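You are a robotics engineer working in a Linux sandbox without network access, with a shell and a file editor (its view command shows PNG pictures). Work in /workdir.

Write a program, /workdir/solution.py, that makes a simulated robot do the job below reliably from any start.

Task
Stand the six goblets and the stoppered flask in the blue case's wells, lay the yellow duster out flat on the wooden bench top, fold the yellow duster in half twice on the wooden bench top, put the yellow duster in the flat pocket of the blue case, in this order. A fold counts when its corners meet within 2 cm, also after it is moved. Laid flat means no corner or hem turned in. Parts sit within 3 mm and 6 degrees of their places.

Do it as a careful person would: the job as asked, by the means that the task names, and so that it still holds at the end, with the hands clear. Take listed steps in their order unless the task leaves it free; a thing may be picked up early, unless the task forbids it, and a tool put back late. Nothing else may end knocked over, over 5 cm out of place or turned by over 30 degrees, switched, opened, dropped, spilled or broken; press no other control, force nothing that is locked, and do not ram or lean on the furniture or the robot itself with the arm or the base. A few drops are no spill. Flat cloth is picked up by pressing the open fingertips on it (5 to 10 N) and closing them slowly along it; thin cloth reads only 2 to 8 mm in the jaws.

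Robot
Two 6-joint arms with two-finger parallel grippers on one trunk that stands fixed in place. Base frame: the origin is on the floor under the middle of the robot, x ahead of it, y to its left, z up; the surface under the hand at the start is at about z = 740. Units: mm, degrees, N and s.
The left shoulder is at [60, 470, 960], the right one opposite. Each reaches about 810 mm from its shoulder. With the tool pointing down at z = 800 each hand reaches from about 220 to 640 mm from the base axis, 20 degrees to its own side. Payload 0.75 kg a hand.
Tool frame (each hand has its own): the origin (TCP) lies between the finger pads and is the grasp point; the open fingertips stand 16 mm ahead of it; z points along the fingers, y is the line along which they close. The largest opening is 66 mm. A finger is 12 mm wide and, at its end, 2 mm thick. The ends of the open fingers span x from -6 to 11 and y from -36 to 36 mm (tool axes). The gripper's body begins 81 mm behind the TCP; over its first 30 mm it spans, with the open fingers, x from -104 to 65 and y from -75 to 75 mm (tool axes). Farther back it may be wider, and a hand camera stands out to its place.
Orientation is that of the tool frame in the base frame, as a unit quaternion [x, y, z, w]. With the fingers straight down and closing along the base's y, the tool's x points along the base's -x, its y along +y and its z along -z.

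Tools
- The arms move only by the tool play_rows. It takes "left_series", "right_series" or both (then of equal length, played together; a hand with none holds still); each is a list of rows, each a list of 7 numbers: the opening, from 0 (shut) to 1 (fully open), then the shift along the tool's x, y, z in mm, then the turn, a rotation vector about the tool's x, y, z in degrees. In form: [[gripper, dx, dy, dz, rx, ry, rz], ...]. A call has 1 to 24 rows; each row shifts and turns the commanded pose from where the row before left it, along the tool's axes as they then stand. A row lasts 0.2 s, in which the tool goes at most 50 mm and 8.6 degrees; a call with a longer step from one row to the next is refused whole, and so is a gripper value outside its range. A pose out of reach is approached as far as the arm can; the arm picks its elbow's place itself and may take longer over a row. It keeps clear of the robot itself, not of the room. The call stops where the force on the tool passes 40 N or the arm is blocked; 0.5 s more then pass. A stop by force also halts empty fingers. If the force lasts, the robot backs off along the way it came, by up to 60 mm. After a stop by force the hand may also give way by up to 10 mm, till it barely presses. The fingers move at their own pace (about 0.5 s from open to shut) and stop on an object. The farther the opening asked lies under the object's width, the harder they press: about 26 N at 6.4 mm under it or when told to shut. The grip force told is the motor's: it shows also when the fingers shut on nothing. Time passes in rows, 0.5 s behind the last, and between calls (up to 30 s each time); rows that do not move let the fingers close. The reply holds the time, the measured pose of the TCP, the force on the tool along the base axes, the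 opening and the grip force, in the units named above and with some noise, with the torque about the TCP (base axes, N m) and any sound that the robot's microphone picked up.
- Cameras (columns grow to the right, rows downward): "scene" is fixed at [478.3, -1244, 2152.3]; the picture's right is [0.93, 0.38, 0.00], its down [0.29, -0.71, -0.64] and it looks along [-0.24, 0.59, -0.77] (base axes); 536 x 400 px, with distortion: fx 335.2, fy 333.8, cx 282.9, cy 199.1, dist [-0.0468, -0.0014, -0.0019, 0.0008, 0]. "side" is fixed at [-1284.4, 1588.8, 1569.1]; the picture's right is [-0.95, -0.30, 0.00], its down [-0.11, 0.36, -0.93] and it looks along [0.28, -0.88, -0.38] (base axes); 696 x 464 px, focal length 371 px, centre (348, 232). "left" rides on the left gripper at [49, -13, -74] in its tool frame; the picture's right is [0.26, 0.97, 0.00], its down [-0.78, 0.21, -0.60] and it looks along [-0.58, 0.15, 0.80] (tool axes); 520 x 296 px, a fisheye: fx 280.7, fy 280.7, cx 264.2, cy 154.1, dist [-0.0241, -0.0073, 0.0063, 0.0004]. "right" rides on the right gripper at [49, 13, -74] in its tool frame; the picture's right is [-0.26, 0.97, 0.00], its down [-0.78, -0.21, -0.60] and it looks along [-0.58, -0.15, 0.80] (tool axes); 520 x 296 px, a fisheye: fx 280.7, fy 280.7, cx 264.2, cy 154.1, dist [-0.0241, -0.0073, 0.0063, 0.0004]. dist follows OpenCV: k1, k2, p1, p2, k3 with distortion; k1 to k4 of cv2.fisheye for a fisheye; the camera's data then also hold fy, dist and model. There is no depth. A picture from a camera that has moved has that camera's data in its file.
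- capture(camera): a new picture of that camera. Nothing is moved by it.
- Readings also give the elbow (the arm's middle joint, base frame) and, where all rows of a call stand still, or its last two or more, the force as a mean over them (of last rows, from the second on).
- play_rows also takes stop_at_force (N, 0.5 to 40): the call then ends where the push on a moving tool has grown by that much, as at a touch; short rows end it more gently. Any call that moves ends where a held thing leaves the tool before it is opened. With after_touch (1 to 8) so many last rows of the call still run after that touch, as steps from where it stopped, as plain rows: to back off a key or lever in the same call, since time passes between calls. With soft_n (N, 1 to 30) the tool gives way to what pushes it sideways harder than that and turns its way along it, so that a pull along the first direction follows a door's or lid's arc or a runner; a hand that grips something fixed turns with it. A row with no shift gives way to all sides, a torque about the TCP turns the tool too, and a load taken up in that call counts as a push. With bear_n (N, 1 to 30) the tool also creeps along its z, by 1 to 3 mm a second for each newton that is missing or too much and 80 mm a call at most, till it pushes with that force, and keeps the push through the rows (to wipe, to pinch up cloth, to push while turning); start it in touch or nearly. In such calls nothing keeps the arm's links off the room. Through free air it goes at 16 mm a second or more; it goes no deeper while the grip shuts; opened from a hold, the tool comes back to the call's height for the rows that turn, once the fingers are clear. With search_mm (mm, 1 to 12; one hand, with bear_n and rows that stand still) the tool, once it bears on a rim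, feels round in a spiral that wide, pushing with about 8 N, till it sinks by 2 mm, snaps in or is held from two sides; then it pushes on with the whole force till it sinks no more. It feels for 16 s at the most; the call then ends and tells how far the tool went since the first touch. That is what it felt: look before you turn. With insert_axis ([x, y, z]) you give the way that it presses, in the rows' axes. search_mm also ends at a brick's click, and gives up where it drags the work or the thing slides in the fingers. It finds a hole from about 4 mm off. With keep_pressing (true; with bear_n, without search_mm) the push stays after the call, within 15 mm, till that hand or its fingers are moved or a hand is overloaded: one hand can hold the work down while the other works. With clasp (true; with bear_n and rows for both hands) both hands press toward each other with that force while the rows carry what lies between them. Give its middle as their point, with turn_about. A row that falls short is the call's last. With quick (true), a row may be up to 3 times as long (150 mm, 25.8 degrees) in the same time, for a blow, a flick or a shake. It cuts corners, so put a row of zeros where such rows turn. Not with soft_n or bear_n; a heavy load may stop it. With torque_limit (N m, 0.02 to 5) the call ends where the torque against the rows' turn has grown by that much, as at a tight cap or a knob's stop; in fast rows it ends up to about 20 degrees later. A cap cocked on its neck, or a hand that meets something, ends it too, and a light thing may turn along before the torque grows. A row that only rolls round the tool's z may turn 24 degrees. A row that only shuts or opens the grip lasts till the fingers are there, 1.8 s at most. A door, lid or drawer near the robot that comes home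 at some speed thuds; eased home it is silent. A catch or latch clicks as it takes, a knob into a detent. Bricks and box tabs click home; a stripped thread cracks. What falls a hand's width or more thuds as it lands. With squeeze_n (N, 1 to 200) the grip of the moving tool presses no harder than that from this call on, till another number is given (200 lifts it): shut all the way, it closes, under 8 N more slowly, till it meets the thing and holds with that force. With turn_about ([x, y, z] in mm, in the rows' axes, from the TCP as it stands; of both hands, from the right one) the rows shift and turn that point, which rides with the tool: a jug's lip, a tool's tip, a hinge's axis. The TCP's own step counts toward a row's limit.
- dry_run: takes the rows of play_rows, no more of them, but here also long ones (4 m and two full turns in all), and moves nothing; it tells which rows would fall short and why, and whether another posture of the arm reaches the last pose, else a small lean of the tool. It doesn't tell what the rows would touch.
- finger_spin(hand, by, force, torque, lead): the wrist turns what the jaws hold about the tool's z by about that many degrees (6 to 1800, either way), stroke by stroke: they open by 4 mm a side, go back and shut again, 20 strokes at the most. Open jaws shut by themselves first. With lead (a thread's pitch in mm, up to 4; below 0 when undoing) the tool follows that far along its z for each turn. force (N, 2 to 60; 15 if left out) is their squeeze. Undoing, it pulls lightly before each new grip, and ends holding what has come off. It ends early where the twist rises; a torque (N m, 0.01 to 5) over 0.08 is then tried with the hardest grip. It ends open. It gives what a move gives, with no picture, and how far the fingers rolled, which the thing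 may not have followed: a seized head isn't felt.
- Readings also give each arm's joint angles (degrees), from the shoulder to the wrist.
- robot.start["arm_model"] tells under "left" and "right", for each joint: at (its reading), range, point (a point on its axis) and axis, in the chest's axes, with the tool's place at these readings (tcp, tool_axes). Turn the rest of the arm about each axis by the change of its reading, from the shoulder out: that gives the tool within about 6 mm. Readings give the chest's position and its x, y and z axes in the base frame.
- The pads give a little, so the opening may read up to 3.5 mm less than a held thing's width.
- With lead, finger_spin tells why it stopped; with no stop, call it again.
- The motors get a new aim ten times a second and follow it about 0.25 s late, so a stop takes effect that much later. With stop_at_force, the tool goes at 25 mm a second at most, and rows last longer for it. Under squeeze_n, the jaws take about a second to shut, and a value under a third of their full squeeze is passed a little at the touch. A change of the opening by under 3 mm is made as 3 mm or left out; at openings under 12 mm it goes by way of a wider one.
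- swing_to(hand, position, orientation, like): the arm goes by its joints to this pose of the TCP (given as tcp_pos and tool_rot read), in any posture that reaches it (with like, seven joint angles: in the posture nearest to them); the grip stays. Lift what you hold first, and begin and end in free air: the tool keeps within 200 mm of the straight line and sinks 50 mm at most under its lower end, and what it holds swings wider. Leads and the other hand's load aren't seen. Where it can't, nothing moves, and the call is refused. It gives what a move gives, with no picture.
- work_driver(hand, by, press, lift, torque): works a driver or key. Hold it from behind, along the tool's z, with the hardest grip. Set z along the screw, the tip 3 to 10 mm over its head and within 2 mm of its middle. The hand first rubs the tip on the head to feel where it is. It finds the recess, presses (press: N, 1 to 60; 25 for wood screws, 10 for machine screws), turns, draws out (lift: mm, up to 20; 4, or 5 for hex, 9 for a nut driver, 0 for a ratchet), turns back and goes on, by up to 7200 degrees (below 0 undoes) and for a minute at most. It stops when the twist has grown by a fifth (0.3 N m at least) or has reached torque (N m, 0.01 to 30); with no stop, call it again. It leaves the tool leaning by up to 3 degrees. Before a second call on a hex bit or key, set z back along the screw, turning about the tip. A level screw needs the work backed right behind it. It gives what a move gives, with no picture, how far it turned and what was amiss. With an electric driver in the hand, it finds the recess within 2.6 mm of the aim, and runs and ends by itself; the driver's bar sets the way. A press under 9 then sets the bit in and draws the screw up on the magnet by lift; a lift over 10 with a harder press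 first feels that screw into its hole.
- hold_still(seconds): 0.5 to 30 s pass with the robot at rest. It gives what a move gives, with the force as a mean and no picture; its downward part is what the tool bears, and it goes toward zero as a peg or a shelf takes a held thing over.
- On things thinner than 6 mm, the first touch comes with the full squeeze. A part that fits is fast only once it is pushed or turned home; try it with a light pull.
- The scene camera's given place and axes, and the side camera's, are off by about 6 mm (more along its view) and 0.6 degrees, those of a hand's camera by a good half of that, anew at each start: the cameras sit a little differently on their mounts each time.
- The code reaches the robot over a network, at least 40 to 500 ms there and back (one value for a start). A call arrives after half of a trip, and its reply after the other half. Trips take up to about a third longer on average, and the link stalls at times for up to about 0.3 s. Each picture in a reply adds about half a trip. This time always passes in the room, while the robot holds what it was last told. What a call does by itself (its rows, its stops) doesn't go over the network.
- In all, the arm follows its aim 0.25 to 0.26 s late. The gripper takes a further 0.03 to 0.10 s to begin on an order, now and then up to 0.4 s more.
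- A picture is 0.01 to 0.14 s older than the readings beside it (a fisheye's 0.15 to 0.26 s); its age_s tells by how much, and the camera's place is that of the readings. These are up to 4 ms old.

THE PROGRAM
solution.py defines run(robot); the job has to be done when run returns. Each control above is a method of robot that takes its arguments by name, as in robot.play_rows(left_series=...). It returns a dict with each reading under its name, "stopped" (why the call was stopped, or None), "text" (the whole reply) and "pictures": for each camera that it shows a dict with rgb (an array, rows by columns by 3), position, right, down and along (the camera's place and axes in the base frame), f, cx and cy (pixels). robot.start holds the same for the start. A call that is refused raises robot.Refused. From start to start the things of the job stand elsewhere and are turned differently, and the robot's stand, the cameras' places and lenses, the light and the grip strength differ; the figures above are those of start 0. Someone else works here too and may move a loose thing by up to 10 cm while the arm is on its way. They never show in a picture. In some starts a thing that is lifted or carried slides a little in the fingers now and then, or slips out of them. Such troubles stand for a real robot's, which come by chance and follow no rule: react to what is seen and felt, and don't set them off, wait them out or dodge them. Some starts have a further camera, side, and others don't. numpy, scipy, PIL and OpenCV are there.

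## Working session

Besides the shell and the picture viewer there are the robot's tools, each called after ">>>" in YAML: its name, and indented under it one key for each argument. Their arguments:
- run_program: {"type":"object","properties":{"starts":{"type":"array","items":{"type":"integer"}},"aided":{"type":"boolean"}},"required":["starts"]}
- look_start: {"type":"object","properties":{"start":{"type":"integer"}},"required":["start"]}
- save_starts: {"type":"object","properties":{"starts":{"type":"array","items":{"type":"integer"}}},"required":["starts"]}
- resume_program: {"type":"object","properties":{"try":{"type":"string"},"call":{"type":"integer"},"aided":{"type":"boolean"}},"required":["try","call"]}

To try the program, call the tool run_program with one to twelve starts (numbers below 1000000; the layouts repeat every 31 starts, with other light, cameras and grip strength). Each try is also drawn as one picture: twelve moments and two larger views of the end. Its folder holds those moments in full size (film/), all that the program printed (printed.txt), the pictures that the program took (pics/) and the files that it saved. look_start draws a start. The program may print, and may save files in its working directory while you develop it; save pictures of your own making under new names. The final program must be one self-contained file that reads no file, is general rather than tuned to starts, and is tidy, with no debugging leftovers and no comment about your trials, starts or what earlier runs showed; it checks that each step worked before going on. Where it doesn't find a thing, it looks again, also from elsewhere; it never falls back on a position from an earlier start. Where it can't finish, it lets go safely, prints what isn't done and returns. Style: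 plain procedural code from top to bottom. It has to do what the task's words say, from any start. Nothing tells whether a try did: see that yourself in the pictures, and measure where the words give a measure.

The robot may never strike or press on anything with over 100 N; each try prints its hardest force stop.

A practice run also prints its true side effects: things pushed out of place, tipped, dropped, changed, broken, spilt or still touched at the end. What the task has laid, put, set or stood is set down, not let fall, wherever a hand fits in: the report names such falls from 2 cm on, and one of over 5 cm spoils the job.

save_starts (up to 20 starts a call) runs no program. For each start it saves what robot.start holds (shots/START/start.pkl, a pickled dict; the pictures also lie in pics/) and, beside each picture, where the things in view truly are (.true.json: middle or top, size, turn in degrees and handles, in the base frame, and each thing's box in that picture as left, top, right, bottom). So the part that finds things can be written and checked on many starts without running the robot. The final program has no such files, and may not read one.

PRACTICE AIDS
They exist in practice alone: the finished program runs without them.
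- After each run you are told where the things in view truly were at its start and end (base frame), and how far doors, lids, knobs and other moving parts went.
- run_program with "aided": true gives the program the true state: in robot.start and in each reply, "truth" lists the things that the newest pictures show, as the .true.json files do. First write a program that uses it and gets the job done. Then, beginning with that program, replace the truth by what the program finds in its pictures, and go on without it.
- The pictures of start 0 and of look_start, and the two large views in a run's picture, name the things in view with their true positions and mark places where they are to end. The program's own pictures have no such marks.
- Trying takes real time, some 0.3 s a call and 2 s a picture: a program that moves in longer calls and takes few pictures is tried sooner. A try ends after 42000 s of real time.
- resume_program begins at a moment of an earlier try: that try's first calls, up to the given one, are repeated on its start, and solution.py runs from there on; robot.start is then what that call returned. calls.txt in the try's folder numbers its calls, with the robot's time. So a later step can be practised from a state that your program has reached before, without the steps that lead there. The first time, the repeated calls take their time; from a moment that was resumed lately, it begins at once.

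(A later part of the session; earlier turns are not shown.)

```bash
cd /workdir && cat src/d_cloth_see.py src/e_cloth.py
```

```text
# ---------------------------------------------------------------- seeing the duster

MAP_ORIGIN = np.array([130.0, -260.0])
MAP_SHAPE = (690, 1060)


def yellowness(view):
    """Over 1 where a pixel shows the duster, about 0 on the bench."""
    r, g, b = np.moveaxis(cv2.GaussianBlur(view["image"], (0, 0), 0.7) + 6, -1, 0)
    hue = np.log(g / b) - 0.9 * np.log(r / g)
    wood = (np.abs(hue - 0.08) < 0.17) & (r > 1.1 * g) & (g > 1.1 * b) & (g > 60) & (r < 255)
    base, redness = (np.median(hue[wood]), np.median((r / g)[wood])) if wood.sum() > 500 else (0.06, 1.22)
    unclipped = np.where(r > 255, np.maximum(r, np.minimum(g, 240) * redness), r)
    score = (np.log(g / b) - 0.9 * np.log(unclipped / g) - base) / 0.2
    score = np.maximum(score, np.where(b < 0.96 * g, (g - 238) / 15, 0))
    return np.where((r > 0.95 * g) & (g > 35), np.minimum(score, 2), 0).astype(np.float32)


def map_points(cells):
    return np.asarray(cells, float) + MAP_ORIGIN


def bench_map(view, z=BENCH + 1, slant=1.5):
    """The picture's yellowness on a 1 mm map of the level z; nan where it does not show."""
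    x, y = MAP_ORIGIN
    grid = level_grid(x, x + MAP_SHAPE[0], y, y + MAP_SHAPE[1], z, 1.0)
    pixels = project(view, grid)
    score = np.where(ARM[view["hand"]]["fingers"], np.nan, yellowness(view)).astype(np.float32)
    flat = sample(score, pixels, np.nan)
    eye = view["T"][:3, 3]
    flat[np.hypot(grid[..., 0] - eye[0], grid[..., 1] - eye[1]) > slant * (eye[2] - z)] = np.nan
    return flat


def largest_patch(mask):
    """The largest joined part of a mask, with its holes filled."""
    mask = cv2.morphologyEx(mask.astype(np.uint8), cv2.MORPH_OPEN, disk(1))
    contours, _ = cv2.findContours(mask, cv2.RETR_EXTERNAL, cv2.CHAIN_APPROX_NONE)
    patch = np.zeros(mask.shape, np.uint8)
    if contours:
        cv2.drawContours(patch, [max(contours, key=cv2.contourArea)], -1, 1, -1)
    return patch > 0


def outline_of(patch):
    """Points 1 mm apart round a patch of the map, anticlockwise."""
    contour = max(cv2.findContours(patch.astype(np.uint8), cv2.RETR_EXTERNAL, cv2.CHAIN_APPROX_NONE)[0], key=len)
    points = gaussian_filter1d(map_points(contour[:, 0, ::-1]), 1.0, axis=0, mode="wrap")
    if np.sum(points[:, 0] * np.roll(points[:, 1], -1) - points[:, 1] * np.roll(points[:, 0], -1)) < 0:
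        points = points[::-1]
    points = np.vstack([points, points[:1]])
    run = np.r_[0, np.cumsum(np.linalg.norm(np.diff(points, axis=0), axis=1))]
    return np.stack([np.interp(np.arange(0, run[-1], 1.0), run, column) for column in points.T], 1)


def cross2(a, b):
    return a[..., 0] * b[..., 1] - a[..., 1] * b[..., 0]


def fit_line(points):
    """A point on the line through points, its direction from first to last, and their scatter round it."""
    middle = points.mean(0)
    along = np.linalg.svd(points - middle, full_matrices=False)[2][0]
    along = along * np.sign(along @ (points[-1] - points[0]) + 1e-9)
    return middle, along, float(np.std(cross2(along, points - middle)))


def straight_run(points):
    """How far points go on nearly straight from their first."""
    for n in range(20, len(points), 5):
        middle, along, _ = fit_line(points[:n])
        if np.abs(cross2(along, points[:n] - middle)).max() > 1.6 + 0.015 * n:
            return n - 5
    return len(points)


def find_corners(outline, doubtful):
    """The outline's pointed places, each with its angle, how blunt it is and how far its sides run straight."""
    count, corners = len(outline), []
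    before, after = outline - np.roll(outline, 9, 0), np.roll(outline, -9, 0) - outline
    bend = np.degrees(np.arctan2(cross2(before, after), (before * after).sum(1)))
    for i in np.flatnonzero((bend > 38) & (bend == maximum_filter1d(bend, 17, mode="wrap"))):
        sides = [(i + s * np.arange(4, min(300, count // 2))) % count for s in (1, -1)]
        sides = [side[:np.argmax(np.r_[doubtful[side], True])] for side in sides]
        if doubtful[i] or min(map(len, sides)) < 22:
            continue
        (p, a, rough_a), (q, b, rough_b) = (fit_line(outline[side[:22]]) for side in sides)
        angle = np.degrees(np.arctan2(cross2(a, b), a @ b)) % 360
        if not 25 < angle < 150:
            continue
        at = p + a * cross2(q - p, b) / cross2(a, b)
        corners.append(dict(at=at, tip=outline[i], sides=(a, b), inward=unit(a + b), angle=angle,
                            blunt=np.linalg.norm(outline - at, axis=1).min(), rough=max(rough_a, rough_b),
                            runs=[straight_run(outline[side]) + 4 for side in sides]))
    return corners


def shape_from(flat):
    """The duster as a map shows it, or None."""
    patch = largest_patch(np.nan_to_num(flat) > 1)
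    if patch.sum() < 1500:
        return None
    outline = outline_of(patch)
    cells = np.rint(outline - MAP_ORIGIN).astype(int)
    doubtful = grown(np.isnan(flat) & ~patch, 3)[cells[:, 0], cells[:, 1]]
    return dict(patch=patch, outline=outline, doubtful=doubtful, area=float(patch.sum()),
                middle=map_points(np.argwhere(patch).mean(0)), corners=find_corners(outline, doubtful))


def frame_of(shape):
    """The four-sided figure that fits the duster's outline: its corners, anticlockwise from the near right."""
    points = shape["outline"][~shape["doubtful"] & (shape["outline"][:, 0] > BENCH_EDGE + 6)]
    corners = cv2.boxPoints(cv2.minAreaRect(shape["outline"].astype(np.float32))).astype(float)
    corners = corners[np.argsort([(heading(c - corners.mean(0)) + 180) % 360 for c in corners])]
    for reach in (22, 10, 5):
        lines = []
        for a, b in zip(corners, np.roll(corners, -1, 0)):
            along = (points - a) @ (b - a) / length(b - a) ** 2
            near = points[(along > 0.1) & (along < 0.9) & (np.abs(cross2(unit(b - a), points - a)) < reach)]
            lines.append(fit_line(near)[:2] if len(near) > 0.3 * length(b - a) else (a, unit(b - a)))
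        corners = np.array([p + u * cross2(q - p, v) / cross2(u, v) for (p, u), (q, v) in zip(lines[-1:] + lines, lines)])
    return corners


def box_round(spot, size):
    """Points along the sides of a square."""
    steps = np.linspace(-size / 2, size / 2, 7)
    return np.array([(x, y) for x in steps for y in steps if size / 2 in (abs(x), abs(y))]) + np.asarray(spot)[:2]


def overhead(points, twist):
    """The pose from which the left camera shows most of these places of the bench, as much from above as it can."""
    arm, points = ARM["left"], np.c_[points, np.full(len(points), BENCH)]
    free = cv2.distanceTransform(np.pad(~arm["fingers"], 1).astype(np.uint8), cv2.DIST_L2, 3)[1:-1, 1:-1]
    middle, plans = (points.min(0) + points.max(0)) / 2, []
    for distance, slant, lean, swing in product(range(280, 581, 60), (24, 34, 44), (0, 10, 20, 30), range(-twist, twist + 1, 45)):
        R = aimed(bearing("left", middle), lean) @ turn(2, swing) @ turn(1, slant)
        sight = R @ turn(2, -15) @ turn(1, -slant) @ UP
        T = pose(middle - distance * sight - R @ arm["mount"][:3, 3], R)
        shown = np.minimum(sample(free, project(arm["lens"], points, T @ arm["mount"])), 8).mean() / 8
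        plans.append((distance / 60 + lean / 6 + abs(swing) / 90 - 100 * shown, T))
    for _, T in sorted(plans, key=lambda plan: plan[0]):
        if reachable("left", T) and length((T[:3, 3] - shoulder("left"))[:2]) > 215 and clearance("left", T, FULL) > 30:
            return T
    raise GiveUp("the left camera cannot be brought over the duster")


def glance(points, twist=135):
    """A map from one picture of these places."""
    go("left", overhead(points, twist), grip=FULL, rest=2)
    return bench_map(snap("left"))


def survey(points):
    """Map the duster, which is expected within these places; look again wherever its outline is hidden."""
    flat, shape = np.full(MAP_SHAPE, np.nan, np.float32), None
    for _ in range(4):
        flat = np.where(np.isnan(flat), glance(points), flat)
        shape = shape_from(flat)
        if shape is None or shape["doubtful"].sum() < 6:
            break
        hidden = shape["outline"][shape["doubtful"]]
        points = box_round(hidden[np.argsort(np.linalg.norm(hidden - hidden[0], axis=1))[len(hidden) // 3]], 220)
    dev_shape(shape, flat)  #DEV
    return shape


def lowest_corner(middle):
    """Where the hanging duster ends below, by its outlines in three pictures of the right camera; None if unseen."""
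    axes = [np.arange(-111.0, 112, 3) + middle[0], np.arange(-111.0, 112, 3) + middle[1], np.arange(-150.0, 150, 3) + middle[2]]
    points = np.stack(np.meshgrid(*axes, indexing="ij"), -1).reshape(-1, 3)
    seen = np.zeros(len(points))
    for swing in (38, 0, -38):
        poses = [viewing_pose("right", middle, bearing("right", middle) + swing, tilt, 280) for tilt in range(54, 20, -3)]
        go("right", next(T for T in poses if reachable("right", T)), grip=FULL, rest=3)
        view = snap("right")
        cloth = largest_patch(yellowness(view) > 1) * 2.0 - 1
        votes = sample(np.where(ARM["right"]["fingers"], 0, cloth).astype(np.float32), project(view, points))
        points, seen = points[votes > -0.6], (seen + (votes > 0))[votes > -0.6]
    points = points[seen >= 2]
    if len(points) < 300:
        return None
    bottom = np.sort(points[:, 2])[5]
    tip = points[points[:, 2] < bottom + 4].mean(0)
    stem = points[(np.abs(points[:, 2] - bottom - 20) < 5) & (np.linalg.norm(points - tip, axis=1) < 45)]
    dev_print("lowest", tip.round(), bottom, "stem", stem.mean(0).round(), len(stem)); dev_report("truth")  #DEV
    return np.r_[(tip[:2] + 2 * stem[:, :2].mean(0)) / 3, bottom] if len(stem) else None


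# ---------------------------------------------------------------- handling the duster

PINCH_OPENING = 36.0
PINCH_INSET = 28.0               # from a corner, along its diagonal


def tip_of(hand):
    return carry(tool(hand), FINGERTIP)


def yaw_of(hand):
    return heading(tool(hand)[:2, 1]) - 90


def nearest_yaw(hand, spot, pleat):
    """Of the two yaws that make a pleat along `pleat`, the one that twists the wrist less."""
    ahead = bearing(hand, spot)
    return ahead + wrapped(2 * (pleat - ahead)) / 2


def tips_at(hand, spot, height, yaw, tilt=0.0):
    """The pose with the fingertips `height` over a spot of the bench, tilted as far as the reach needs."""
    tip = np.array([spot[0], spot[1], BENCH + height])
    for t in np.arange(tilt, 91, 2.0):
        R = aimed(yaw, t)
        T = pose(tip - R @ FINGERTIP, R)
        if reachable(hand, T) and reachable(hand, shifted(T, 8 * toward(bearing(hand, tip)))):
            return T
    return None


def leaning(hand, spot, height, yaw, least=0.0):
    """As tips_at, but leaning away from the shoulder whatever the yaw."""
    tip = np.array([spot[0], spot[1], BENCH + height])
    ahead = bearing(hand, tip)
    for lean in np.arange(least, 91, 2.0):
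        R = aimed(ahead, lean) @ turn(2, ahead - yaw)
        T = pose(tip - R @ FINGERTIP, R)
        if reachable(hand, T) and reachable(hand, shifted(T, 8 * toward(ahead))):
            return T
    return None


def together(goals, speed=25.0, n=None, **options):
    """Move the hands at once, each in a straight line to its pose."""
    if any(T is None for T in goals.values()):
        raise GiveUp("the duster is out of reach")
    n = n or max(len(line(tool(hand), T, speed)) for hand, T in goals.items())
    paths = {}
    for hand, T in goals.items():
        q, paths[hand] = ARM[hand]["q"], joint_path(hand, line(tool(hand), T, n=n))
        if paths[hand] is None:
            paths[hand] = list(np.linspace(q, true_joints(hand, T, q), n + 1)[1:])
    return follow(paths, **options)


def board_side():
    """How far to the left the board reaches."""
    return float(carry(WORLD["board"], [[-165, 107, 0], [165, 107, 0]])[:, 1].max())


def holds_cloth(hand):
    return ARM[hand]["grip"] == 0 and ARM[hand]["width"] > 0.7


def pinch_pose(hand, spot, yaw):
    """The pose for a pinch, if the arm reaches it and keeps clear there."""
    T = tips_at(hand, spot, 4, yaw)
    if T is None or T[2, 2] > -0.7 or clearance(hand, shifted(T, -4 * UP), PINCH_OPENING) < 7:
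        return None
    return T


def pinch(hand, T, opening=PINCH_OPENING, force=6):
    """Press the fingertips on the cloth, close them along it and lift a little."""
    if length(tool(hand)[:2, 3] - T[:2, 3]) > 60:
        go(hand, raised(hand, T, np.clip(tool(hand)[2, 3] - T[2, 3], 60, 170)), grip=opening)
    go(hand, raised(hand, T, 40), grip=opening)
    move(hand, T, speed=14)
    press = dict(bear_n=force, insert_axis=(T[:3, :3].T @ -UP).tolist())
    play({hand: still_rows(hand, 6)}, **press)
    dev_print("pinch", hand, carry(T, FINGERTIP).round(), "yaw", round(yaw_of(hand)), "tilt", round(np.degrees(np.arccos(-T[2, 2]))), "down", gap(tool(hand), T).round(1), ARM[hand]["force"])  #DEV
    for _ in range(3):
        widths = np.r_[np.arange(ARM[hand]["width"] - 4, 0, -4), 0, 0, 0]
        if not play({hand: [[w / FULL, 0.05 * (-1) ** k, 0, 0, 0, 0, 0] for k, w in enumerate(widths)]}, **press):
            break
    ARM[hand]["grip"] = 0.0
    dev_print(" shut", gap(tool(hand), T).round(1), "width", ARM[hand]["width"])  #DEV
    move(hand, raised(hand, T, 14), speed=12)
    anchor(hand)
    return holds_cloth(hand)


def let_go(hands, rise=70.0):
    for hand in hands:
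        ARM[hand]["grip"] = 24.0
    play({hand: still_rows(hand, 2) for hand in hands})
    together({hand: raised(hand, tool(hand), rise) for hand in hands}, speed=18)


def drag(spot, shift, swivel=0.0, opening=56.0, across=False):
    """Press the left fingertips on the cloth and draw it along the bench, turning it by `swivel`."""
    yaw = nearest_yaw("left", spot, (90 if across else heading(shift)) - swivel / 2)
    T, end = pinch_pose("left", spot, yaw), pinch_pose("left", spot + shift, yaw + swivel)
    if T is None or end is None:
        return False
    go("left", raised("left", T, 45), grip=opening)
    move("left", T, speed=14)
    press = dict(bear_n=3, insert_axis=(T[:3, :3].T @ -UP).tolist())
    trace("left", [T] * 5 + line(T, end, n=int(min(max(length(shift) / 10, abs(swivel) / 4) + 1, 17))), rest=1, **press)
    dev_print("drag", np.round(spot), np.round(shift), round(swivel), "miss", gap(tool("left"), end).round(1), ARM["left"]["force"])  #DEV
    miss = gap(end, tool("left")) * (1, 1, 0, 0, 0, 1)
    if length(miss[:2]) > 5:
        trace("left", line(tool("left"), nudged(tool("left"), 0.7 * miss), n=3), rest=1, **press)
        dev_print(" then", gap(tool("left"), end).round(1), ARM["left"]["force"])  #DEV
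    move("left", raised("left", tool("left"), 45), speed=16)
    anchor("left")
    return True


def slide(frame, shift, swivel):
    """Shift and turn the flat duster, pulling it where it follows by itself."""
    middle, way = frame.mean(0), unit(shift)
    aside = np.clip(107 ** 2 * np.radians(swivel) / max(length(shift), 1), -85, 85) * np.array([way[1], -way[0]])
    for ahead, share in product((85, 65, 45, 25, 0), (1, 0.6, 0.2)):
        arm = ahead * way + share * aside
        moved = shift + turn(2, swivel)[:2, :2] @ arm - arm
        inside = cv2.pointPolygonTest(frame.astype(np.float32), tuple(middle + arm), True)
        if inside > 36 and min(0, moved[0]) + (middle + arm)[0] > BENCH_EDGE + 25 and drag(middle + arm, moved, swivel):
            return


def stretch():
    """Draw the left hand outward till the cloth between the hands is taut; returns the span."""
    for _ in range(3):
        before = tip_of("left")
        outward = unit((before - tip_of("right")) * [1, 1, 0])
        play({"left": still_rows("left", 16)}, bear_n=2, insert_axis=(tool("left")[:3, :3].T @ outward).tolist())
        dev_print("stretch", (tip_of("left") - before).round(1), "span", round(length(tip_of("left") - tip_of("right"))), [(ARM[h]["width"], ARM[h]["force"]) for h in ARM])  #DEV
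        if length(tip_of("left") - before) < 25:
            break
    span = length(tip_of("left") - tip_of("right"))
    move("left", shifted(tool("left"), -12 * outward))
    anchor("left")
    return span
```

```bash
cd /workdir && cat src/f_flat.py src/f_fold.py src/t_lib.py src/t_s1.py src/t_f1.py src/t_f2.py src/t_iron.py
```

```text
# ---------------------------------------------------------------- laying the duster out

GAP_X = 208.0                    # between the robot's plate and the bench, where cloth can hang down


def held_at(hand, spot, height, yaw):
    """The pose for holding cloth over a spot: at `height`, or as much higher as the case needs."""
    ahead = bearing(hand, spot)
    if hand == "right":
        slack = np.interp(length(np.asarray(spot) - shoulder(hand)[:2]), (660, 750), (28, 3))
        yaw = np.clip(yaw, ahead - slack, ahead + slack)
    for more in range(0, 150, 5):
        T = (tips_at if hand == "right" else leaning)(hand, spot, height + more, yaw)
        if T is not None and clearance(hand, T, 0) > 9:
            return T
    return None


def lead(tracks, speed=20.0, **options):
    """Lead the hands through their lists of poses in one smooth move."""
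    paths, poses = {hand: [] for hand in tracks}, {hand: tool(hand) for hand in tracks}
    for goals in zip(*tracks.values()):
        goals = dict(zip(tracks, goals))
        if any(T is None for T in goals.values()):
            raise GiveUp("the duster is out of reach")
        n = max(len(line(poses[hand], T, speed)) for hand, T in goals.items())
        for hand, T in goals.items():
            q = paths[hand][-1] if paths[hand] else ARM[hand]["q"]
            paths[hand] += (joint_path(hand, line(poses[hand], T, n=n), q)
                            or list(np.linspace(q, true_joints(hand, T, q), n + 1)[1:]))
        poses = goals
    return follow(paths, **options)


def pinch_spot(shape, corner, yaw):
    """The place nearest to a corner where both fingertips stand on the cloth, or None."""
    depth = cv2.distanceTransform(shape["patch"].astype(np.uint8), cv2.DIST_L2, 5)
    spots = level_grid(-45, 46, -45, 46, 0, 1.0)[..., :2].reshape(-1, 2) + corner["tip"]
    pads = [turn(2, yaw)[:2, :2] @ (x, y * (PINCH_OPENING / 2 + 1)) for x in (-4, 4) for y in (-1, 0, 1)]
    margin = np.min([sample(depth, (spots + pad - MAP_ORIGIN)[:, ::-1]) for pad in pads], axis=0)
    cost = np.where(margin > 5, np.linalg.norm(spots - corner["tip"], axis=1), np.inf)
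    return spots[cost.argmin()] if np.isfinite(cost.min()) else None


def corner_pinch(hand, shape, corner, turned):
    """A pinch at a corner with its pleat along one of the hems; after it the wrist can turn by `turned`."""
    ahead, plans = bearing(hand, corner["tip"]), []
    for side in corner["sides"]:
        for flip in (0, 180):
            for off in (0, -8, 8, -16, 16):
                yaw = ahead + wrapped(heading(side) + flip + off - ahead)
                bend = max(abs(yaw - ahead), abs(yaw + turned - bearing(hand, (380, 330))) * (hand == "left"))
                if bend < 140:
                    plans.append((abs(off) + 0.1 * bend, yaw))
    for _, yaw in sorted(plans):
        spot = pinch_spot(shape, corner, yaw)
        T = None if spot is None else pinch_pose(hand, spot, yaw)
        if T is not None:
            return T
    return None


def tail_of(shape, held):
    """The place of the cloth that trails farthest behind where it is held, and its corner if it is one."""
    points = shape["outline"][~shape["doubtful"]]
    tail = points[np.argmin(points[:, 0] - 0.5 * np.linalg.norm(points - held[:2], axis=1))]
    corner = min(shape["corners"], key=lambda c: length(c["tip"] - tail), default=None)
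    dev_print("tail", tail.round(), "held", held.round(), corner and (corner["tip"].round(), round(corner["angle"]), round(heading(corner["inward"])), corner["runs"])); dev_report("")  #DEV
    return tail, corner if corner is not None and length(corner["tip"] - tail) < 15 and tail[0] > 222 else None


def right_hand_place(yaws, xs):
    """A spot beside the board and a yaw for which the right hand can pinch, with room for error."""
    for slack in (9, 6, 3, 0):
        for yaw in yaws:
            for x in xs:
                for y in board_side() + np.arange(55, 90, 5):
                    errors = np.vstack([np.zeros(3), slack * np.eye(3), -slack * np.eye(3)]) * (1, 1, 0.7)
                    if all(pinch_pose("right", (x + dx, y + dy), yaw + turned) is not None for dx, dy, turned in errors):
                        return np.array([x, y]), yaw
    raise GiveUp("the right hand cannot reach the bench beside the case")


def take_hem(shape, away_from):
    """Pinch the cloth near its outline, a little way from the place that lies farthest from `away_from`."""
    outline = shape["outline"]
    far = int(np.linalg.norm(outline - away_from, axis=1).argmax())
    sides = [outline[(far + s * np.arange(4, 130)) % len(outline)] for s in (1, -1)]
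    runs = [straight_run(side) for side in sides]
    depth = cv2.distanceTransform(shape["patch"].astype(np.uint8), cv2.DIST_L2, 5)
    for k in np.argsort(runs)[::-1]:
        for at in range(int(np.clip(runs[k] - 14, 55, 85)), 30, -10):
            middle, along, _ = fit_line(sides[k][at - 12:at + 12])
            spot = middle + 26 * (1 - 2 * k) * np.array([-along[1], along[0]])
            T = pinch_pose("left", spot, nearest_yaw("left", spot, heading(along)))
            if T is not None and depth[tuple(np.rint(spot - MAP_ORIGIN).astype(int))] > 21:
                return pinch("left", T)
    return pinch("left", pinch_pose("left", shape["middle"], bearing("left", shape["middle"])))


def swing_joints(hand, goal):
    """Go by the joints to these motor angles, also through the straight wrist."""
    for _ in range(4):
        anchor(hand)
        if not follow({hand: joint_line(hand, goal)}, rest=1):
            return


def first_corner():
    """With the duster hanging from the left hand: clamp its lowest corner from below with the right hand."""
    place, yaw = np.array([380.0, 140.0, 1100.0]), yaw_of("left")
    spot, height = place[:2], 640.0
    lead({"left": [leaning("left", tip_of("left")[:2], 330, yaw)]}, speed=28)
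    for _ in range(3):
        lead({"left": [leaning("left", spot, height, yaw)]}, speed=25, rest=5)
        corner = lowest_corner(place)
        if corner is None:
            return False
        R = aimed(bearing("right", corner), 134)
        T = pose(corner + 17 * UP - 4 * R[:, 0] - 3 * R[:, 2], R)
        path = joint_path("right", line(shifted(T, -75 * R[:, 2]), T, 14), BENT_BACK + true_joints("right", tool("right"), USUAL) * [1, 1, 1, 0, 0, 0])
        if path is None or abs(corner[2] - place[2]) > 60:
            spot, height = spot + (place - corner)[:2], min(height + place[2] - corner[2], 700)
            continue
        back = aimed(bearing("right", corner), 45)
        go("right", pose(corner - 190 * toward(bearing("right", corner)) - 40 * UP, back))
        swing_joints("right", path[0])
        follow({"right": path}, rest=2)
        dev_print("clamp miss", gap(tool("right"), T).round(1), ARM["right"]["q"].round()); snap("right")  #DEV
        clamp("right")
        dev_scene(); dev_print("corners in tool", carry(inverse(tool("right")), dev_cloth()).round().tolist(), ARM["right"]["width"]); dev_mark("clamped")  #DEV
        if holds_cloth("right"):
            return True
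        set_grip("right", FULL)
        follow({"right": path[::-1]})
    return False


def clamp(hand):
    ARM[hand]["grip"] = 0.0
    play({hand: [[width / FULL, 0, 0, 0, 0, 0, 0] for width in (54, 42, 30, 18, 6, 0, 0)]})


def swing_level():
    """Bring the two hands from one above the other to side by side, with the cloth between them."""
    apart, yaw = tip_of("left") - tip_of("right"), yaw_of("left")
    goal = true_joints("right", held_at("right", (320, board_side() + 30), 290, 85), USUAL)
    for _ in range(4):
        path = joint_line("right", goal)
        path = list(np.linspace(ARM["right"]["q"], goal, max(len(path), 20) + 1)[1:])
        now = unit(tip_of("left") - tip_of("right"))
        tips = [carry(true_tool("right", q), FINGERTIP) + (length(apart) - 25) * unit(now + k * ((0.15, 1, 0) - now))
                for q, k in zip(path, np.linspace(0, 1, len(path) + 1)[1:])]
        poses = [leaning("left", tip[:2], tip[2] - BENCH, yaw) for tip in tips]
        if not follow({"right": path, "left": joint_path("left", poses)}):
            return
        for hand in ARM:
            anchor(hand)


def second_corner():
    """Hang the duster between the two hands, and move the left hand to its lowest corner."""
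    y, yaw = board_side() + 45, yaw_of("left")
    span = min(length(tip_of("left") - tip_of("right")), 300)
    stations = [(200, 290, 230, 290), (200, 150, 230, 150), (300, 135, 320, 125), (390, 90, 450, 50)]
    lead({"right": [held_at("right", (x, y), height, 85) for x, height, _, _ in stations],
          "left": [held_at("left", (x, y + span - 10), height, yaw) for _, _, x, height in stations]}, speed=25)
    dev_scene(); dev_report("draped"); dev_mark("draped2")  #DEV
    let_go(["left"], rise=110)
    for _ in range(5):
        shape = shape_from(glance(box_round((BENCH_EDGE + 50, y + 150), 150), twist=45))
        dev_shape(shape, None, "glance")  #DEV
        if shape is None:
            return None
        held = tip_of("right")
        tail, corner = tail_of(shape, held)
        if tail[0] > 258:
            break
        lead({"right": [held_at("right", held[:2] + min(275 - tail[0], 50) * toward(-30)[:2], held[2] - BENCH, 85)]}, speed=14, rest=1)
    if corner is None:
        return None
    hem = max(corner["sides"], key=lambda side: side @ (held[:2] - corner["tip"]))
    turned = wrapped(-90 - heading(hem))
    T = corner_pinch("left", shape, dict(corner, sides=[hem]), turned)
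    if T is None:
        return None
    if not pinch("left", T):
        return let_go(["left"])
    return yaw_of("left") + turned


def held_line(x, height, span, yaws):
    y = board_side() + np.interp(x, (300, 550), (55, 42))
    return {"right": held_at("right", (x, y), height, yaws["right"]),
            "left": held_at("left", (x, y + span), height, yaws["left"])}


def sweep(stations, span, yaws, speed=20.0):
    """Lead the held hem through stations (x, height) in one smooth move."""
    lines = [held_line(x, height, span, yaws) for x, height in stations]
    return lead({hand: [poses[hand] for poses in lines] for hand in ARM}, speed)


BENT_BACK = np.array([0, 0, 0, 0, -40, 0])

# How far the hands are ahead of the lower hem, and how high, while hanging cloth comes to lie on the bench.
LAYING = np.array([(0, 258), (37, 226), (86, 188), (158, 122), (218, 58), (242, 30), (290, 22)])


def hang(yaws):
    """Lift the duster clear of the bench with both hands and draw it taut; returns the span."""
    span = length(tip_of("left") - tip_of("right")) - 15
    sweep([(340, 200), (340, 330)], span, yaws)
    return stretch()


def lay_flat(yaws):
    """Hang the duster by the two held corners and draw it down flat toward the robot."""
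    span = length(tip_of("left") - tip_of("right"))
    start = next(x for x in range(540, 400, -4) if all(held_line(x, h, span, yaws)["right"] is not None for h in (300, 258)))
    sweep([(start, 300)], span, yaws)
    play({hand: still_rows(hand, 4) for hand in ARM})
    sweep([(max(start - ahead, 225), height) for ahead, height in LAYING], span, yaws)
    dev_scene(); dev_report("laid")  #DEV
    let_go(list(ARM))


# ---------------------------------------------------------------- folding

# As LAYING, for cloth that hangs doubled.
HALF_LAYING = np.array([(0, 138), (24, 114), (60, 86), (104, 48), (130, 18), (144, 8)])


def middle_pinches(frame):
    """Pinches for both hands at the middles of the side hems, with their pleats in line; None if out of reach."""
    right, left = ((near + far) / 2 if min(frame[:, 0]) > BENCH_EDGE - 5 else far + 139 * unit(near - far)
                   for near, far in (frame[[0, 1]], frame[[3, 2]]))
    across = unit(left - right)
    for off, inset in product((0, -5, 5, -10, 10), (14, 22, 30, 9)):
        poses = {"right": pinch_pose("right", right + inset * across, heading(across) + off),
                 "left": pinch_pose("left", left - 14 * across, heading(-across))}
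        if all(T is not None for T in poses.values()):
            return poses
    return None


def folding_place(yaw):
    """Where the flat duster's middle is to lie for the right hand to reach the middle of its right hem."""
    y = board_side() + 56
    for x in range(395, 295, -5):
        if pinch_pose("right", (x + 18, y), yaw) is not None:
            return np.array([x, y]) + 122 * toward(yaw)[:2]
    raise GiveUp("the right hand cannot reach the bench beside the case")


def take_middles(shape):
    """Slide the flat duster to where both hands reach it, and pinch the middles of its side hems."""
    yaw = 86
    goal = folding_place(yaw)
    for _ in range(7):
        frame = frame_of(shape)
        frame = np.roll(frame, -int(np.argmin([abs(wrapped(heading(frame[k - 1] - frame[k]) - yaw)) for k in range(4)])), 0)
        poses = middle_pinches(frame)
        dev_print("frame", frame.round().tolist(), "goal", goal.round(), yaw); dev_report("")  #DEV
        if poses is not None:
            dev_mark("placed")  #DEV
            return pinch("left", poses["left"]) and pinch("right", poses["right"])
        slide(frame, goal - frame.mean(0), yaw - heading(frame[3] + frame[2] - frame[0] - frame[1]))
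        shape = survey(box_round(goal, 330))
    return False


def first_fold():
    """Lift the duster by its middle line till both halves hang together, and lay them down."""
    yaws = {"right": 90, "left": -90}
    together({hand: raised(hand, tool(hand), 150) for hand in ARM}, speed=14)
    span = length(tip_of("left") - tip_of("right"))
    sweep([(440, 170)], span - 5, yaws)
    span = stretch() - 10
    dev_mark("fold1up"); truth_now("hanging")  #DEV
    sweep([(440 - ahead, height) for ahead, height in HALF_LAYING], span, yaws, speed=14)
    truth_now("laid")  #DEV
    let_go(list(ARM))


def bench_end():
    return float(carry(WORLD["board"], [-45, 717, 0])[1])


def sloping(spot, height, lean, yaw=0.0):
    """The left hand's pose with its fingers leaning to the left (or right) and closing in that plane."""
    R = turn(2, yaw) @ turn(0, lean) @ aimed(0)
    return pose(np.array([spot[0], spot[1], BENCH + height]) - R @ FINGERTIP, R)


def lengthwise(frame):
    """The heading in which the folded duster's sides run nearest to the left."""
    return heading(frame[3] + frame[2] - frame[0] - frame[1])


def slide_to_end(shape, size):
    """Draw the folded duster along the bench till its left end sticks out over the bench's end."""
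    for _ in range(8):
        frame = frame_of(shape)
        end = (frame[2] + frame[3]) / 2
        shift = np.array([np.clip(end[0], 350, 420), bench_end() + 30]) - end
        swivel = 90 - lengthwise(frame)
        dev_print("frame", frame.round().tolist(), shift.round(), round(swivel)); dev_report("")  #DEV
        if abs(shift[1]) < 5 and abs(swivel) < 5:
            return frame
        if shift[1] > 150:
            shift = shift * min(1, 170 / length(shift), (shift[1] - 40) / shift[1])
        along = toward(lengthwise(frame))[:2]
        arm = -58 * along if shift[1] > 0 else -(size - 40) * along
        drag(end + arm, shift + turn(2, swivel)[:2, :2] @ arm - arm, swivel, across=True)
        shape = survey(frame + shift)
    return None


def clamp_end(frame, inset):
    """Clamp the end that sticks out, `inset` from its far side; returns the pose, or None."""
    yaw, side = lengthwise(frame) - 90, unit(frame[3] - frame[2])
    spot = frame[2] + inset * side
    spot = spot + (bench_end() + 7 - spot[1]) * toward(yaw + 90)[:2]
    T = sloping(spot, 4, -45, yaw)
    before = shifted(T, -60 * T[:3, 2])
    go("left", shifted(before, 60 * UP), grip=FULL)
    trace("left", line(tool("left"), before) + line(before, T, 12), rest=2)
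    dev_print("clamp", gap(tool("left"), T).round(1), ARM["left"]["q"].round()); snap("left"); dev_report("before")  #DEV
    clamp("left")
    snap("left"); dev_print("tip", tip_of("left").round(1), ARM["left"]["width"], ARM["left"]["force"]); dev_report("clamped")  #DEV
    return holds_cloth("left")


def unclamp():
    set_grip("left", 16)
    T = tool("left")
    trace("left", line(T, shifted(T, -45 * T[:3, 2]), 9))
    move("left", shifted(tool("left"), 60 * UP))


def second_fold(frame):
    """Carry the clamped end of the strip over to its other end."""
    yaw, tip = lengthwise(frame) - 90, tip_of("left")[:2]
    way = -toward(yaw + 90)[:2]
    reach = (frame.mean(0) - tip) @ way
    middle = tip + reach * way
    arc = [sloping(middle - reach * np.cos(a) * way, 4 + 4 * a / np.pi + 0.86 * reach * np.sin(a), -45 + 95 * a / np.pi, yaw)
           for a in np.linspace(0, np.pi, 29)[1:]]
    for part in (arc[:14], arc[14:22], arc[22:]):
        trace("left", part, rest=1)
        snap("left"); dev_print("tip", tip_of("left").round(1)); dev_report("arc")  #DEV
    unclamp()


def dev_begin(robot):
    if not dev_resume(robot):
        wake_up(robot)
        park("left"); calibrate("right"); park("right"); calibrate("left")
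        anchor("left"); dev_mark("cal")


def show_corner(c):
    return "%s q%.2f" % (c["tip"].round(), cornerness(c))




def swing(hand, T, near=None, **options):
    q = true_joints(hand, T, ARM[hand]["q"] if near is None else near)
    if q is None:
        raise GiveUp("swing out of reach")
    why = follow({hand: joint_line(hand, q)}, rest=2, **options)
    dev_print("swing", hand, q.round(), ARM[hand]["q"].round(), "miss", gap(tool(hand), T).round(1))


def truth_now(tag):
    dev_scene(); dev_report(tag)
    return dev_cloth()

def main(robot):
    dev_begin(robot)
    if not holds_cloth("left") and not holds_cloth("right"):
        park("right")
        shape = survey(np.array([480.0, 330.0]))
        ok = take_hem(shape, shape["middle"]); dev_mark("P")
        if not ok: return
    if not holds_cloth("right"):
        if not first_corner(): return
    if tip_of("left")[2] > 1150:
        swing_level(); truth_now("level"); snap("right"); dev_mark("level")
    for k in range(2):
        if "yaws" in WORLD: break
        ly = second_corner(); truth_now("C")
        if ly is None: return
        yaws = dict(left=ly, right=85)
        span = hang(yaws); truth_now("hung %d" % span)
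        if span < 290: WORLD["yaws"] = yaws
        dev_mark("hung%d" % k)
    lay_flat(WORLD["yaws"])
    park("right"); survey(np.array([370.0, board_side() + 190])); dev_report("flat"); dev_mark("flat")

def main(robot):
    dev_begin(robot)
    if not holds_cloth("left"):
        shape = survey(box_round((410, board_side() + 200), 340))
        if not take_middles(shape): return
        truth_now("pinched"); dev_mark("pinched")
    first_fold()
    park("right"); shape = survey(box_round((360, board_side() + 180), 300)); dev_report("folded")
    dev_print("frame", frame_of(shape).round().tolist()); dev_mark("fold1")

def main(robot):
    dev_begin(robot)
    if not holds_cloth("left"):
        shape = survey(box_round((360, board_side() + 180), 300))
        frame = slide_to_end(shape, 280)
        if frame is None: return
        WORLD["frame"] = frame; dev_mark("atend")
        if not clamp_end(frame, 52): return
        dev_mark("clamped")
    frame = WORLD["frame"]
    second_fold(frame)
    shape = survey(box_round(frame.mean(0) - (0, 70), 190)); dev_report("folded")
    dev_print("frame", frame_of(shape).round().tolist()); dev_mark("fold2")

def check(shape, tag):
    shape = survey(box_round(shape["middle"], 310))
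    fr = frame_of(shape); dev_report(tag)
    dev_print("frame", fr.round().tolist(), [round(length(fr[i] - fr[i - 1])) for i in (1, 2, 3, 0)])
    return shape, fr

def main(robot):
    dev_begin(robot)
    shape, fr = check(dict(middle=(370, board_side() + 155)), "begin")
    if board_side() > 50:
        moves = [(1, (55, 0)), (2, (0, 45)), (3, (-35, 0))]
    else:
        moves = [(2, (45, 45)), (1, (50, 0)), (2, (0, 50))]
    for k, shift in moves:
        spot = fr[k] + 60 * unit(fr.mean(0) - fr[k])
        drag(spot, np.array(shift, float))
        shape, fr = check(dict(middle=shape["middle"] + shift), "drag")
    dev_mark("ironed")
```

```bash
cd /workdir
cat src/b_see.py | sed -n 1,140p; cat src/z_dev.py; cat src/c_room.py; ls runs/055_start0 runs/055_start0/pics | head -50
```

```text
# ---------------------------------------------------------------- pictures

def told_camera(picture):
    u, _, vt = np.linalg.svd(np.array([picture["right"], picture["down"], picture["along"]]).T)
    return pose(picture["position"], u @ vt)


def project(view, points, T=None):
    """Pixels of world points in a hand camera's picture."""
    T = view["T"] if T is None else T
    c = (np.asarray(points, float) - T[:3, 3]) @ T[:3, :3]
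    r = np.hypot(c[..., 0], c[..., 1]) + 1e-9
    a = np.arctan2(r, c[..., 2])
    k, a2 = view["dist"], np.minimum(a * a, 2.0)
    scale = a * (1 + a2 * (k[0] + a2 * (k[1] + a2 * (k[2] + a2 * k[3])))) / r
    return np.stack([view["f"] * scale * c[..., 0] + view["cx"], view["fy"] * scale * c[..., 1] + view["cy"]], -1)


def rays(view, pixels):
    """World directions of pixels."""
    pixels = np.asarray(pixels, float)
    x, y = (pixels[..., 0] - view["cx"]) / view["f"], (pixels[..., 1] - view["cy"]) / view["fy"]
    d = np.hypot(x, y) + 1e-9
    a, k = d, view["dist"]
    for _ in range(5):
        a2 = a * a
        a = d / (1 + a2 * (k[0] + a2 * (k[1] + a2 * (k[2] + a2 * k[3]))))
    return np.stack([np.sin(a) * x / d, np.sin(a) * y / d, np.cos(a)], -1) @ view["T"][:3, :3].T


def on_level(view, pixels, z):
    """Where the rays of pixels meet the height z."""
    d, eye = rays(view, pixels), view["T"][:3, 3]
    return eye + d * ((z - eye[2]) / np.minimum(d[..., 2], -1e-3))[..., None]


def sample(image, pixels, outside=0.0):
    flat = np.asarray(pixels, np.float32).reshape(-1, 2)
    count = len(flat)
    grid = np.resize(flat, (count // 1024 + 1, 1024, 2))
    got = cv2.remap(image, grid[..., 0], grid[..., 1], cv2.INTER_LINEAR,
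                    borderMode=cv2.BORDER_CONSTANT, borderValue=(outside,) * 4)
    return got.reshape(-1, *image.shape[2:])[:count].reshape(*np.shape(pixels)[:-1], *image.shape[2:])


def level_grid(x0, x1, y0, y1, z, step):
    x, y = np.meshgrid(np.arange(x0, x1, step), np.arange(y0, y1, step), indexing="ij")
    return np.stack([x, y, np.full(x.shape, float(z))], -1)


def chroma(colour):
    c = np.asarray(colour, float) + 8
    return c / c.sum(-1, keepdims=True)


def disk(radius):
    return cv2.getStructuringElement(cv2.MORPH_ELLIPSE, (2 * radius + 1,) * 2)


def grown(mask, radius):
    return cv2.dilate(mask.astype(np.uint8), disk(radius)) > 0


def finger_mask(views):
    """The pixels that the open fingers cover: those that stay dark and grey from picture to picture."""
    smooth = np.array([cv2.GaussianBlur(view["image"], (0, 0), 1.0) for view in views])
    top, low = smooth.max(-1), smooth.min(-1)
    dull = np.mean((top < 150) & (top - low < 14 + 0.18 * top), axis=0) > 0.7
    _, labels = cv2.connectedComponents(cv2.morphologyEx(dull.astype(np.uint8), cv2.MORPH_OPEN, disk(2)))
    mask = np.zeros(labels.shape, np.uint8)
    for label in np.argsort(-np.bincount(labels.ravel())[1:])[:2] + 1:
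        cv2.drawContours(mask, cv2.findContours((labels == label).astype(np.uint8), cv2.RETR_EXTERNAL,
                                                cv2.CHAIN_APPROX_SIMPLE)[0], -1, 1, -1)
    return grown(cv2.morphologyEx(mask, cv2.MORPH_CLOSE, disk(22)), 5)


def snap(hand):
    """A picture from the hand's camera, placed by the arm model."""
    view = dict(WORLD["robot"].capture(camera=hand)["pictures"][hand])
    arm = ARM[hand]
    q = joints_for(hand, told_camera(view) @ inverse(arm["mount"]), arm["q"])
    if q is None or np.abs(q - arm["q"]).max() > 3:
        q = arm["q"]
    view.update(hand=hand, q=q, width=arm["width"], image=view["rgb"].astype(np.float32),
                T=camera_model(hand, q)[0], fixed=False)
    dev_view(view)  #DEV
    return view


# ---------------------------------------------------------------- the case as a landmark

# The case's frame: origin under its middle, x from the pocket to the wells. The board's is the same until the case shifts.
GOBLET_WELLS = [(118, 72), (60, 72), (60, 24), (118, -72), (60, -24), (60, -72)]
FLASK_WELL = (118, 0)
WELLS = np.array([(*well, 15.2) for well in GOBLET_WELLS] + [(*FLASK_WELL, 23.3)])
SHADES = dict(rim=(85, 100, 160), wall=(25, 25, 50), red=(195, 65, 85), shade=(110, 35, 50),
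              felt=(65, 130, 95), trim=(190, 150, 100), wood=(160, 122, 88))


def case_edges(eye, board):
    """The edges of the case, and of the board if asked: points, tangents, normals, colours on both sides."""
    parts = []

    def add(points, tangents, normals, inner, outer):
        parts.append([np.broadcast_to(np.asarray(v, float), points.shape)
                      for v in (points, tangents, normals, SHADES[inner], SHADES[outer])])

    def straight(a, b, normal, inner, outer, visible=True):
        if visible:
            points = np.linspace(a, b, int(length(np.subtract(b, a)) / 7))[1:-1]
            add(points, unit(np.subtract(b, a)), normal, inner, outer)

    height = max(eye[2] - RIM, 1.0)
    for s in (-1, 1):
        out, n = (eye[1] * s - 100) / height, (0, s, 0)
        straight((-155, 100 * s, RIM), (155, 100 * s, RIM), n, "rim",
                 "wall" if out > 0.1 else "felt" if s < 0 else "wood", not 0 < out < 0.1)
        straight((-151, 96 * s, RIM), (30, 96 * s, RIM), n, "wall" if out < -0.1 else "red", "rim",
                 not -0.12 < out < -0.02)
        straight((30, 96 * s, RIM), (151, 96 * s, RIM), n, "red", "rim", out > -0.15)
        out, n = (eye[0] * s - 155) / height, (s, 0, 0)
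        straight((155 * s, -100, RIM), (155 * s, 100, RIM), n, "rim", "wall" if out > 0.1 else "wood",
                 out > 0.1 or out < (-0.5 if s > 0 else 0))
        straight((151 * s, -96, RIM), (151 * s, 96, RIM), n, "wall" if out < -0.1 and s < 0 else "red", "rim",
                 out > -0.3 if s > 0 else not -0.12 < out < -0.02)
        straight((159 * s, -287.3, BOARD), (159 * s, -120, BOARD), n, "felt", "trim", board)
    straight((30, -96, INSERT), (30, 96, INSERT), (1, 0, 0), "shade", "red", eye[0] < 10)
    straight((-155, -100, BOARD), (155, -100, BOARD), (0, 1, 0), "felt", "wall", (-eye[1] - 100) / height > 0.15)
    straight((-159, -287.3, BOARD), (159, -287.3, BOARD), (0, 1, 0), "trim", "felt", board)
    ring = np.array([toward(a) for a in range(0, 360, 20)])
    for x, y, radius in WELLS:
        add((x, y, INSERT) + radius * ring, np.cross(UP, ring), ring, "shade", "red")
    return [np.concatenate(column) for column in zip(*parts)]


def edge_normals(view, T, points, tangents, normals):
    """Pixels of edge points, and the edges' normals in the picture."""
    at = project(view, points, T)


# ---------------------------------------------------------------- development harness
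import pickle, time, traceback
DEV = dict(views=[], calls=[], lines=[], n=0)
RESUME = None
np.set_printoptions(linewidth=200, suppress=True, precision=1)


class Spy:
    def __init__(self, robot):
        self._r, self.start, self.Refused = robot, robot.start, robot.Refused
        DEV["truth"] = robot.start.get("truth"); DEV["clock"] = robot.start.get("clock")

    def __getattr__(self, name):
        def call(**k):
            r = getattr(self._r, name)(**k)
            DEV["n"] += 1
            DEV["truth"] = r.get("truth")
            for t in dev_truth("blue presentation case"): WORLD.setdefault("true_case", np.r_[t["centre"][:2], 0])
            DEV["clock"] = r.get("clock", DEV.get("clock"))
            DEV["calls"].append((DEV["n"], name, {a: b for a, b in k.items() if "series" not in a}, r["text"], r.get("truth")))
            return r
        return call


def dev_print(*a):
    DEV["lines"].append("[%d %.0fs] " % (DEV["n"], DEV.get("clock") or 0) + " ".join(str(x) for x in a))


def dev_view(view):
    view["id"] = len(DEV["views"]); view["call"] = DEV["n"]; view["truth"] = DEV.get("truth")
    view["tools"] = {h: tool(h) for h in ARM}; view["mount"] = mount(view["hand"]); view["case"] = WORLD.get("case")
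    DEV["views"].append(view)


def dev_truth(name):
    return [t for t in DEV.get("truth") or [] if t["name"] == name]


def dev_map():
    """truth frame -> program frame"""
    return WORLD["board"] @ pose(-WORLD["true_case"])


def dev_cloth():
    t = dev_truth("yellow duster")
    if not t:
        dev_scene(); t = dev_truth("yellow duster")
    if not t:
        return None
    return carry(dev_map(), t[0]["own_corners"])


def dev_report(tag):
    t = dev_truth("yellow duster")
    if t:
        c = dev_cloth()
        dev_print(tag, "open", t[0]["lies_open"], "top", t[0]["top_z"], "corners", c.round().tolist(),
                  "sides", [round(length(c[i] - c[(i + 1) % 4])) for i in range(4)], {k: v for k, v in t[0].items() if k not in ("name", "centre", "corners", "top_z", "own_corners", "lies_open", "box")})


def dev_mark(name):
    take_readings(WORLD["robot"].play_rows(left_series=still_rows("left", 1)))
    dev_print("MARK", name, "call", DEV["n"])
    pickle.dump((DEV["n"], ARM, {k: v for k, v in WORLD.items() if k not in ("robot", "views")}), open("mark_%s.pkl" % name, "wb"))


def dev_resume(robot):
    if not RESUME:
        return False
    import base64
    marks = [pickle.loads(base64.b64decode(m)) for m in RESUME]
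    def off(m):
        if "left_tcp_pos" not in robot.start: return 0
        return sum(length(chain(h, m[1][h]["q"])[0][:3, 3] - robot.start[h + "_tcp_pos"]) for h in ARM)
    DEV["n"], arm, world = min(marks, key=off)
    for h in ARM: ARM[h].update(arm[h])
    WORLD.update(world); WORLD["robot"] = robot; WORLD.setdefault("board", WORLD["case"]); WORLD.setdefault("misses", []); WORLD.setdefault("seated", []); WORLD.setdefault("in vain", [])
    if "left_tcp_pos" in robot.start: take_readings(robot.start)
    if "lens" not in ARM["left"]: v = snap("left"); ARM["left"]["lens"] = {k: v[k] for k in ("f", "fy", "cx", "cy", "dist")}; DEV["views"].clear()
    return True


def dev_scene():
    WORLD["robot"].capture(camera="scene")


def dev_save():
    for v in DEV["views"]:
        for k in [k for k, x in v.items() if k != "rgb" and isinstance(x, np.ndarray) and x.size > 20000]:
            del v[k]
    pickle.dump(dict(views=DEV["views"], calls=DEV["calls"], arm=ARM, world={k: v for k, v in WORLD.items() if k != "robot"},
                     extra=DEV.get("extra"), shown=DEV.get("shown")), open("log.pkl", "wb"))
    open("log.txt", "w").write("\n".join(DEV["lines"]) + "\n")


def run(robot):
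    t = time.time()
    try:
        main(Spy(robot))
    except Exception:
        dev_print(" | ".join(l.strip() for l in traceback.format_exc().splitlines() if "File" in l or ":" in l[:25])[-330:]); print(traceback.format_exc()[-80:])
    dev_print("real time", round(time.time() - t))
    dev_save()


def dev_draw(shape, flat, views, truth=None, centre=None):
    c = np.rint(centre if centre is not None else (shape["middle"] if shape else np.array([450, 250])))
    G = level_grid(c[0] - 200, c[0] + 200, c[1] - 200, c[1] + 200, BENCH + 1, 1.0)[::-1, ::-1]
    im = np.zeros((400, 400, 3), np.float32); done = np.zeros((400, 400), bool)
    for v in views:
        v.setdefault("image", v["rgb"].astype(np.float32))
        px = project(v, G); ok = sample((~ARM[v["hand"]]["fingers"]).astype(np.float32), px) > 0.99
        im[ok & ~done] = sample(v["image"], px)[ok & ~done]; done |= ok
    im = im.astype(np.uint8).copy()
    P = lambda p: (int(round(c[1] + 199 - p[1])), int(round(c[0] + 199 - p[0])))
    if shape:
        for p, d in zip(shape["outline"][::3], shape["doubtful"][::3]): cv2.circle(im, P(p), 0, (255, 0, 0) if d else (0, 0, 255), -1)
        for k in shape["corners"]:
            cv2.line(im, P(k["at"]), P(k["at"] + 20 * k["inward"]), (255, 0, 255), 1)
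            cv2.putText(im, "%d %.1f %.1f %d/%d" % (k["angle"], k["blunt"], k["rough"], *k["runs"]), (min(max(P(k["at"])[0] - 50, 0), 280), P(k["at"] - 14 * k["inward"])[1] + 4), 0, 0.36, (0, 0, 0), 1, cv2.LINE_AA)
    if truth is not None:
        for i, p in enumerate(truth):
            cv2.circle(im, P(p), 4, (0, 160, 0) if p[2] < 745 else (255, 0, 0), 1); cv2.putText(im, str(i), (P(p)[0] + 4, P(p)[1] - 4), 0, 0.4, (0, 110, 0), 1)
    return im


def dev_shape(shape, flat, tag="map", centre=None):
    views = [v for v in DEV["views"][DEV.get("mapped", 0):] if not v.get("board") and v["width"] > 60 and v["T"][2, 3] > 950][-5:] if tag == "map" else DEV["views"][-1:]
    DEV["mapped"] = len(DEV["views"])
    t = dev_truth("yellow duster")
    v = DEV["views"][-1]; v["tag"] = tag; v["group"] = [w["id"] for w in views]
    DEV.setdefault("shown", {})[v["id"]] = dev_draw(shape, flat, views, dev_cloth() if t and "true_case" in WORLD else None, centre)
    dev_print(tag, "view", v["id"], "n", len(views), "area", shape and shape["area"], "open", t and t[0]["lies_open"])


def dev_press(T, aim):
    arm = ARM["right"]
    dev_print("press", gap(tool("right"), T).round(1), "F", arm["force"], arm["width"])


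# ---------------------------------------------------------------- keeping clear

FINGERTIP = np.array([4.0, 0.0, TIP])
PLATE = (-250, -610, 770), (178, 610, 845)       # what the arms stand on, with the room that they keep from it


def box_shell(low, high, step=9.0):
    axes = [np.linspace(a, b, int(np.ceil((b - a) / step)) + 1) for a, b in zip(low, high)]
    grid = np.stack(np.meshgrid(*axes, indexing="ij"), -1).reshape(-1, 3)
    return grid[np.any((grid == low) | (grid == high), axis=1)]


def gripper_body(hand):
    """Points on the rail, the camera, the bracket opposite it and the wrist, in the tool frame."""
    camera_y = -13 * SIDE[hand]
    return np.vstack([box_shell((-36, -76, -100), (26, 76, -76), 12),
                      box_shell((20, camera_y - 13, -98), (65, camera_y + 13, -73)),
                      box_shell((-110, -24, -140), (-36, 24, -92), 13),
                      box_shell((-38, -22, -225), (20, 22, -100), 22)])


BODY = {hand: gripper_body(hand) for hand in SIDE}


def finger_points(width):
    """Points on both fingers at an opening, in the tool frame."""
    points = []
    for back in (0, 4, 8, 13, 19, 26, 34, 43, 53, 64, 76, 90):
        for x in np.linspace(max(-0.44 * back, -31), min(8 + 0.25 * back, 27), 3 if back < 15 else 5):
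            for y in (0.06 * back, min(2 + 0.38 * back, 27)):
                points += [(x, s * (width / 2 + y), TIP - back) for s in (-1, 1)]
    return np.array(points)


def box_distance(points, low, high):
    out = np.maximum(np.subtract(low, points), np.subtract(points, high))
    return np.linalg.norm(np.maximum(out, 0), axis=-1) + np.minimum(out.max(-1), 0)


def rod_distance(points, a, b, radius):
    """Distance from a cylinder with the axis from a to b."""
    axis, offset = unit(np.subtract(b, a)), points - np.asarray(a)
    along = offset @ axis
    out = np.stack([np.linalg.norm(offset - along[:, None] * axis, axis=1) - radius,
                    np.maximum(-along, along - length(np.subtract(b, a)))], 1)
    return np.linalg.norm(np.maximum(out, 0), axis=1) + np.minimum(out.max(1), 0)


def case_distance(points):
    """Distance from the case's walls and insert, from the board and from the room behind it where the leaflet leans."""
    p, b = (carry(inverse(WORLD[frame]), points) for frame in ("case", "board"))
    boxes = [((-155, -100, 700), (155, 100, POCKET)), ((30, -100, 700), (155, 100, INSERT)),
             ((-155, -100, 700), (-151, 100, RIM)), ((151, -100, 700), (155, 100, RIM)),
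             ((-155, -100, 700), (155, -96, RIM)), ((-155, 96, 700), (155, 100, RIM))]
    board = box_distance(b, (-165, -293, 700), (165, 107, BOARD))
    leaflet = np.maximum(200 + 0.45 * (b[:, 2] - BENCH) - b[:, 0], np.abs(b[:, 1] + 93) - 225)
    return np.min([box_distance(p, low, high) for low, high in boxes] + [board, leaflet], axis=0)


def clearance(hand, T, width, rods=None):
    """How far the gripper at T stays from the case and from the things (rods) that stand about."""
    body = carry(T, BODY[hand])
    points = np.vstack([carry(T, finger_points(width)), body])
    low = points[points[:, 2] < 960]
    room = body[:, 2].min() - BENCH
    if len(low):
        room = min([room, case_distance(low).min(), box_distance(low, *PLATE).min()]
                   + [rod_distance(low, *rod).min() for rod in (WORLD.get("rods", []) if rods is None else rods)])
    return float(room)
runs/055_start0:
calls.txt
film
film.png
log.pkl
log.txt
mark_atend.pkl
mark_clamped.pkl
mark_fold2.pkl
pics
printed.txt
solution.py

runs/055_start0/pics:
212_left.json
212_left.png
221_left.json
221_left.png
223_left.json
223_left.png
232_left.json
232_left.png
237_left.json
237_left.png
239_left.json
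239_left.png
242_left.json
242_left.png
244_left.json
244_left.png
246_left.json
246_left.png
252_left.json
252_left.png
```

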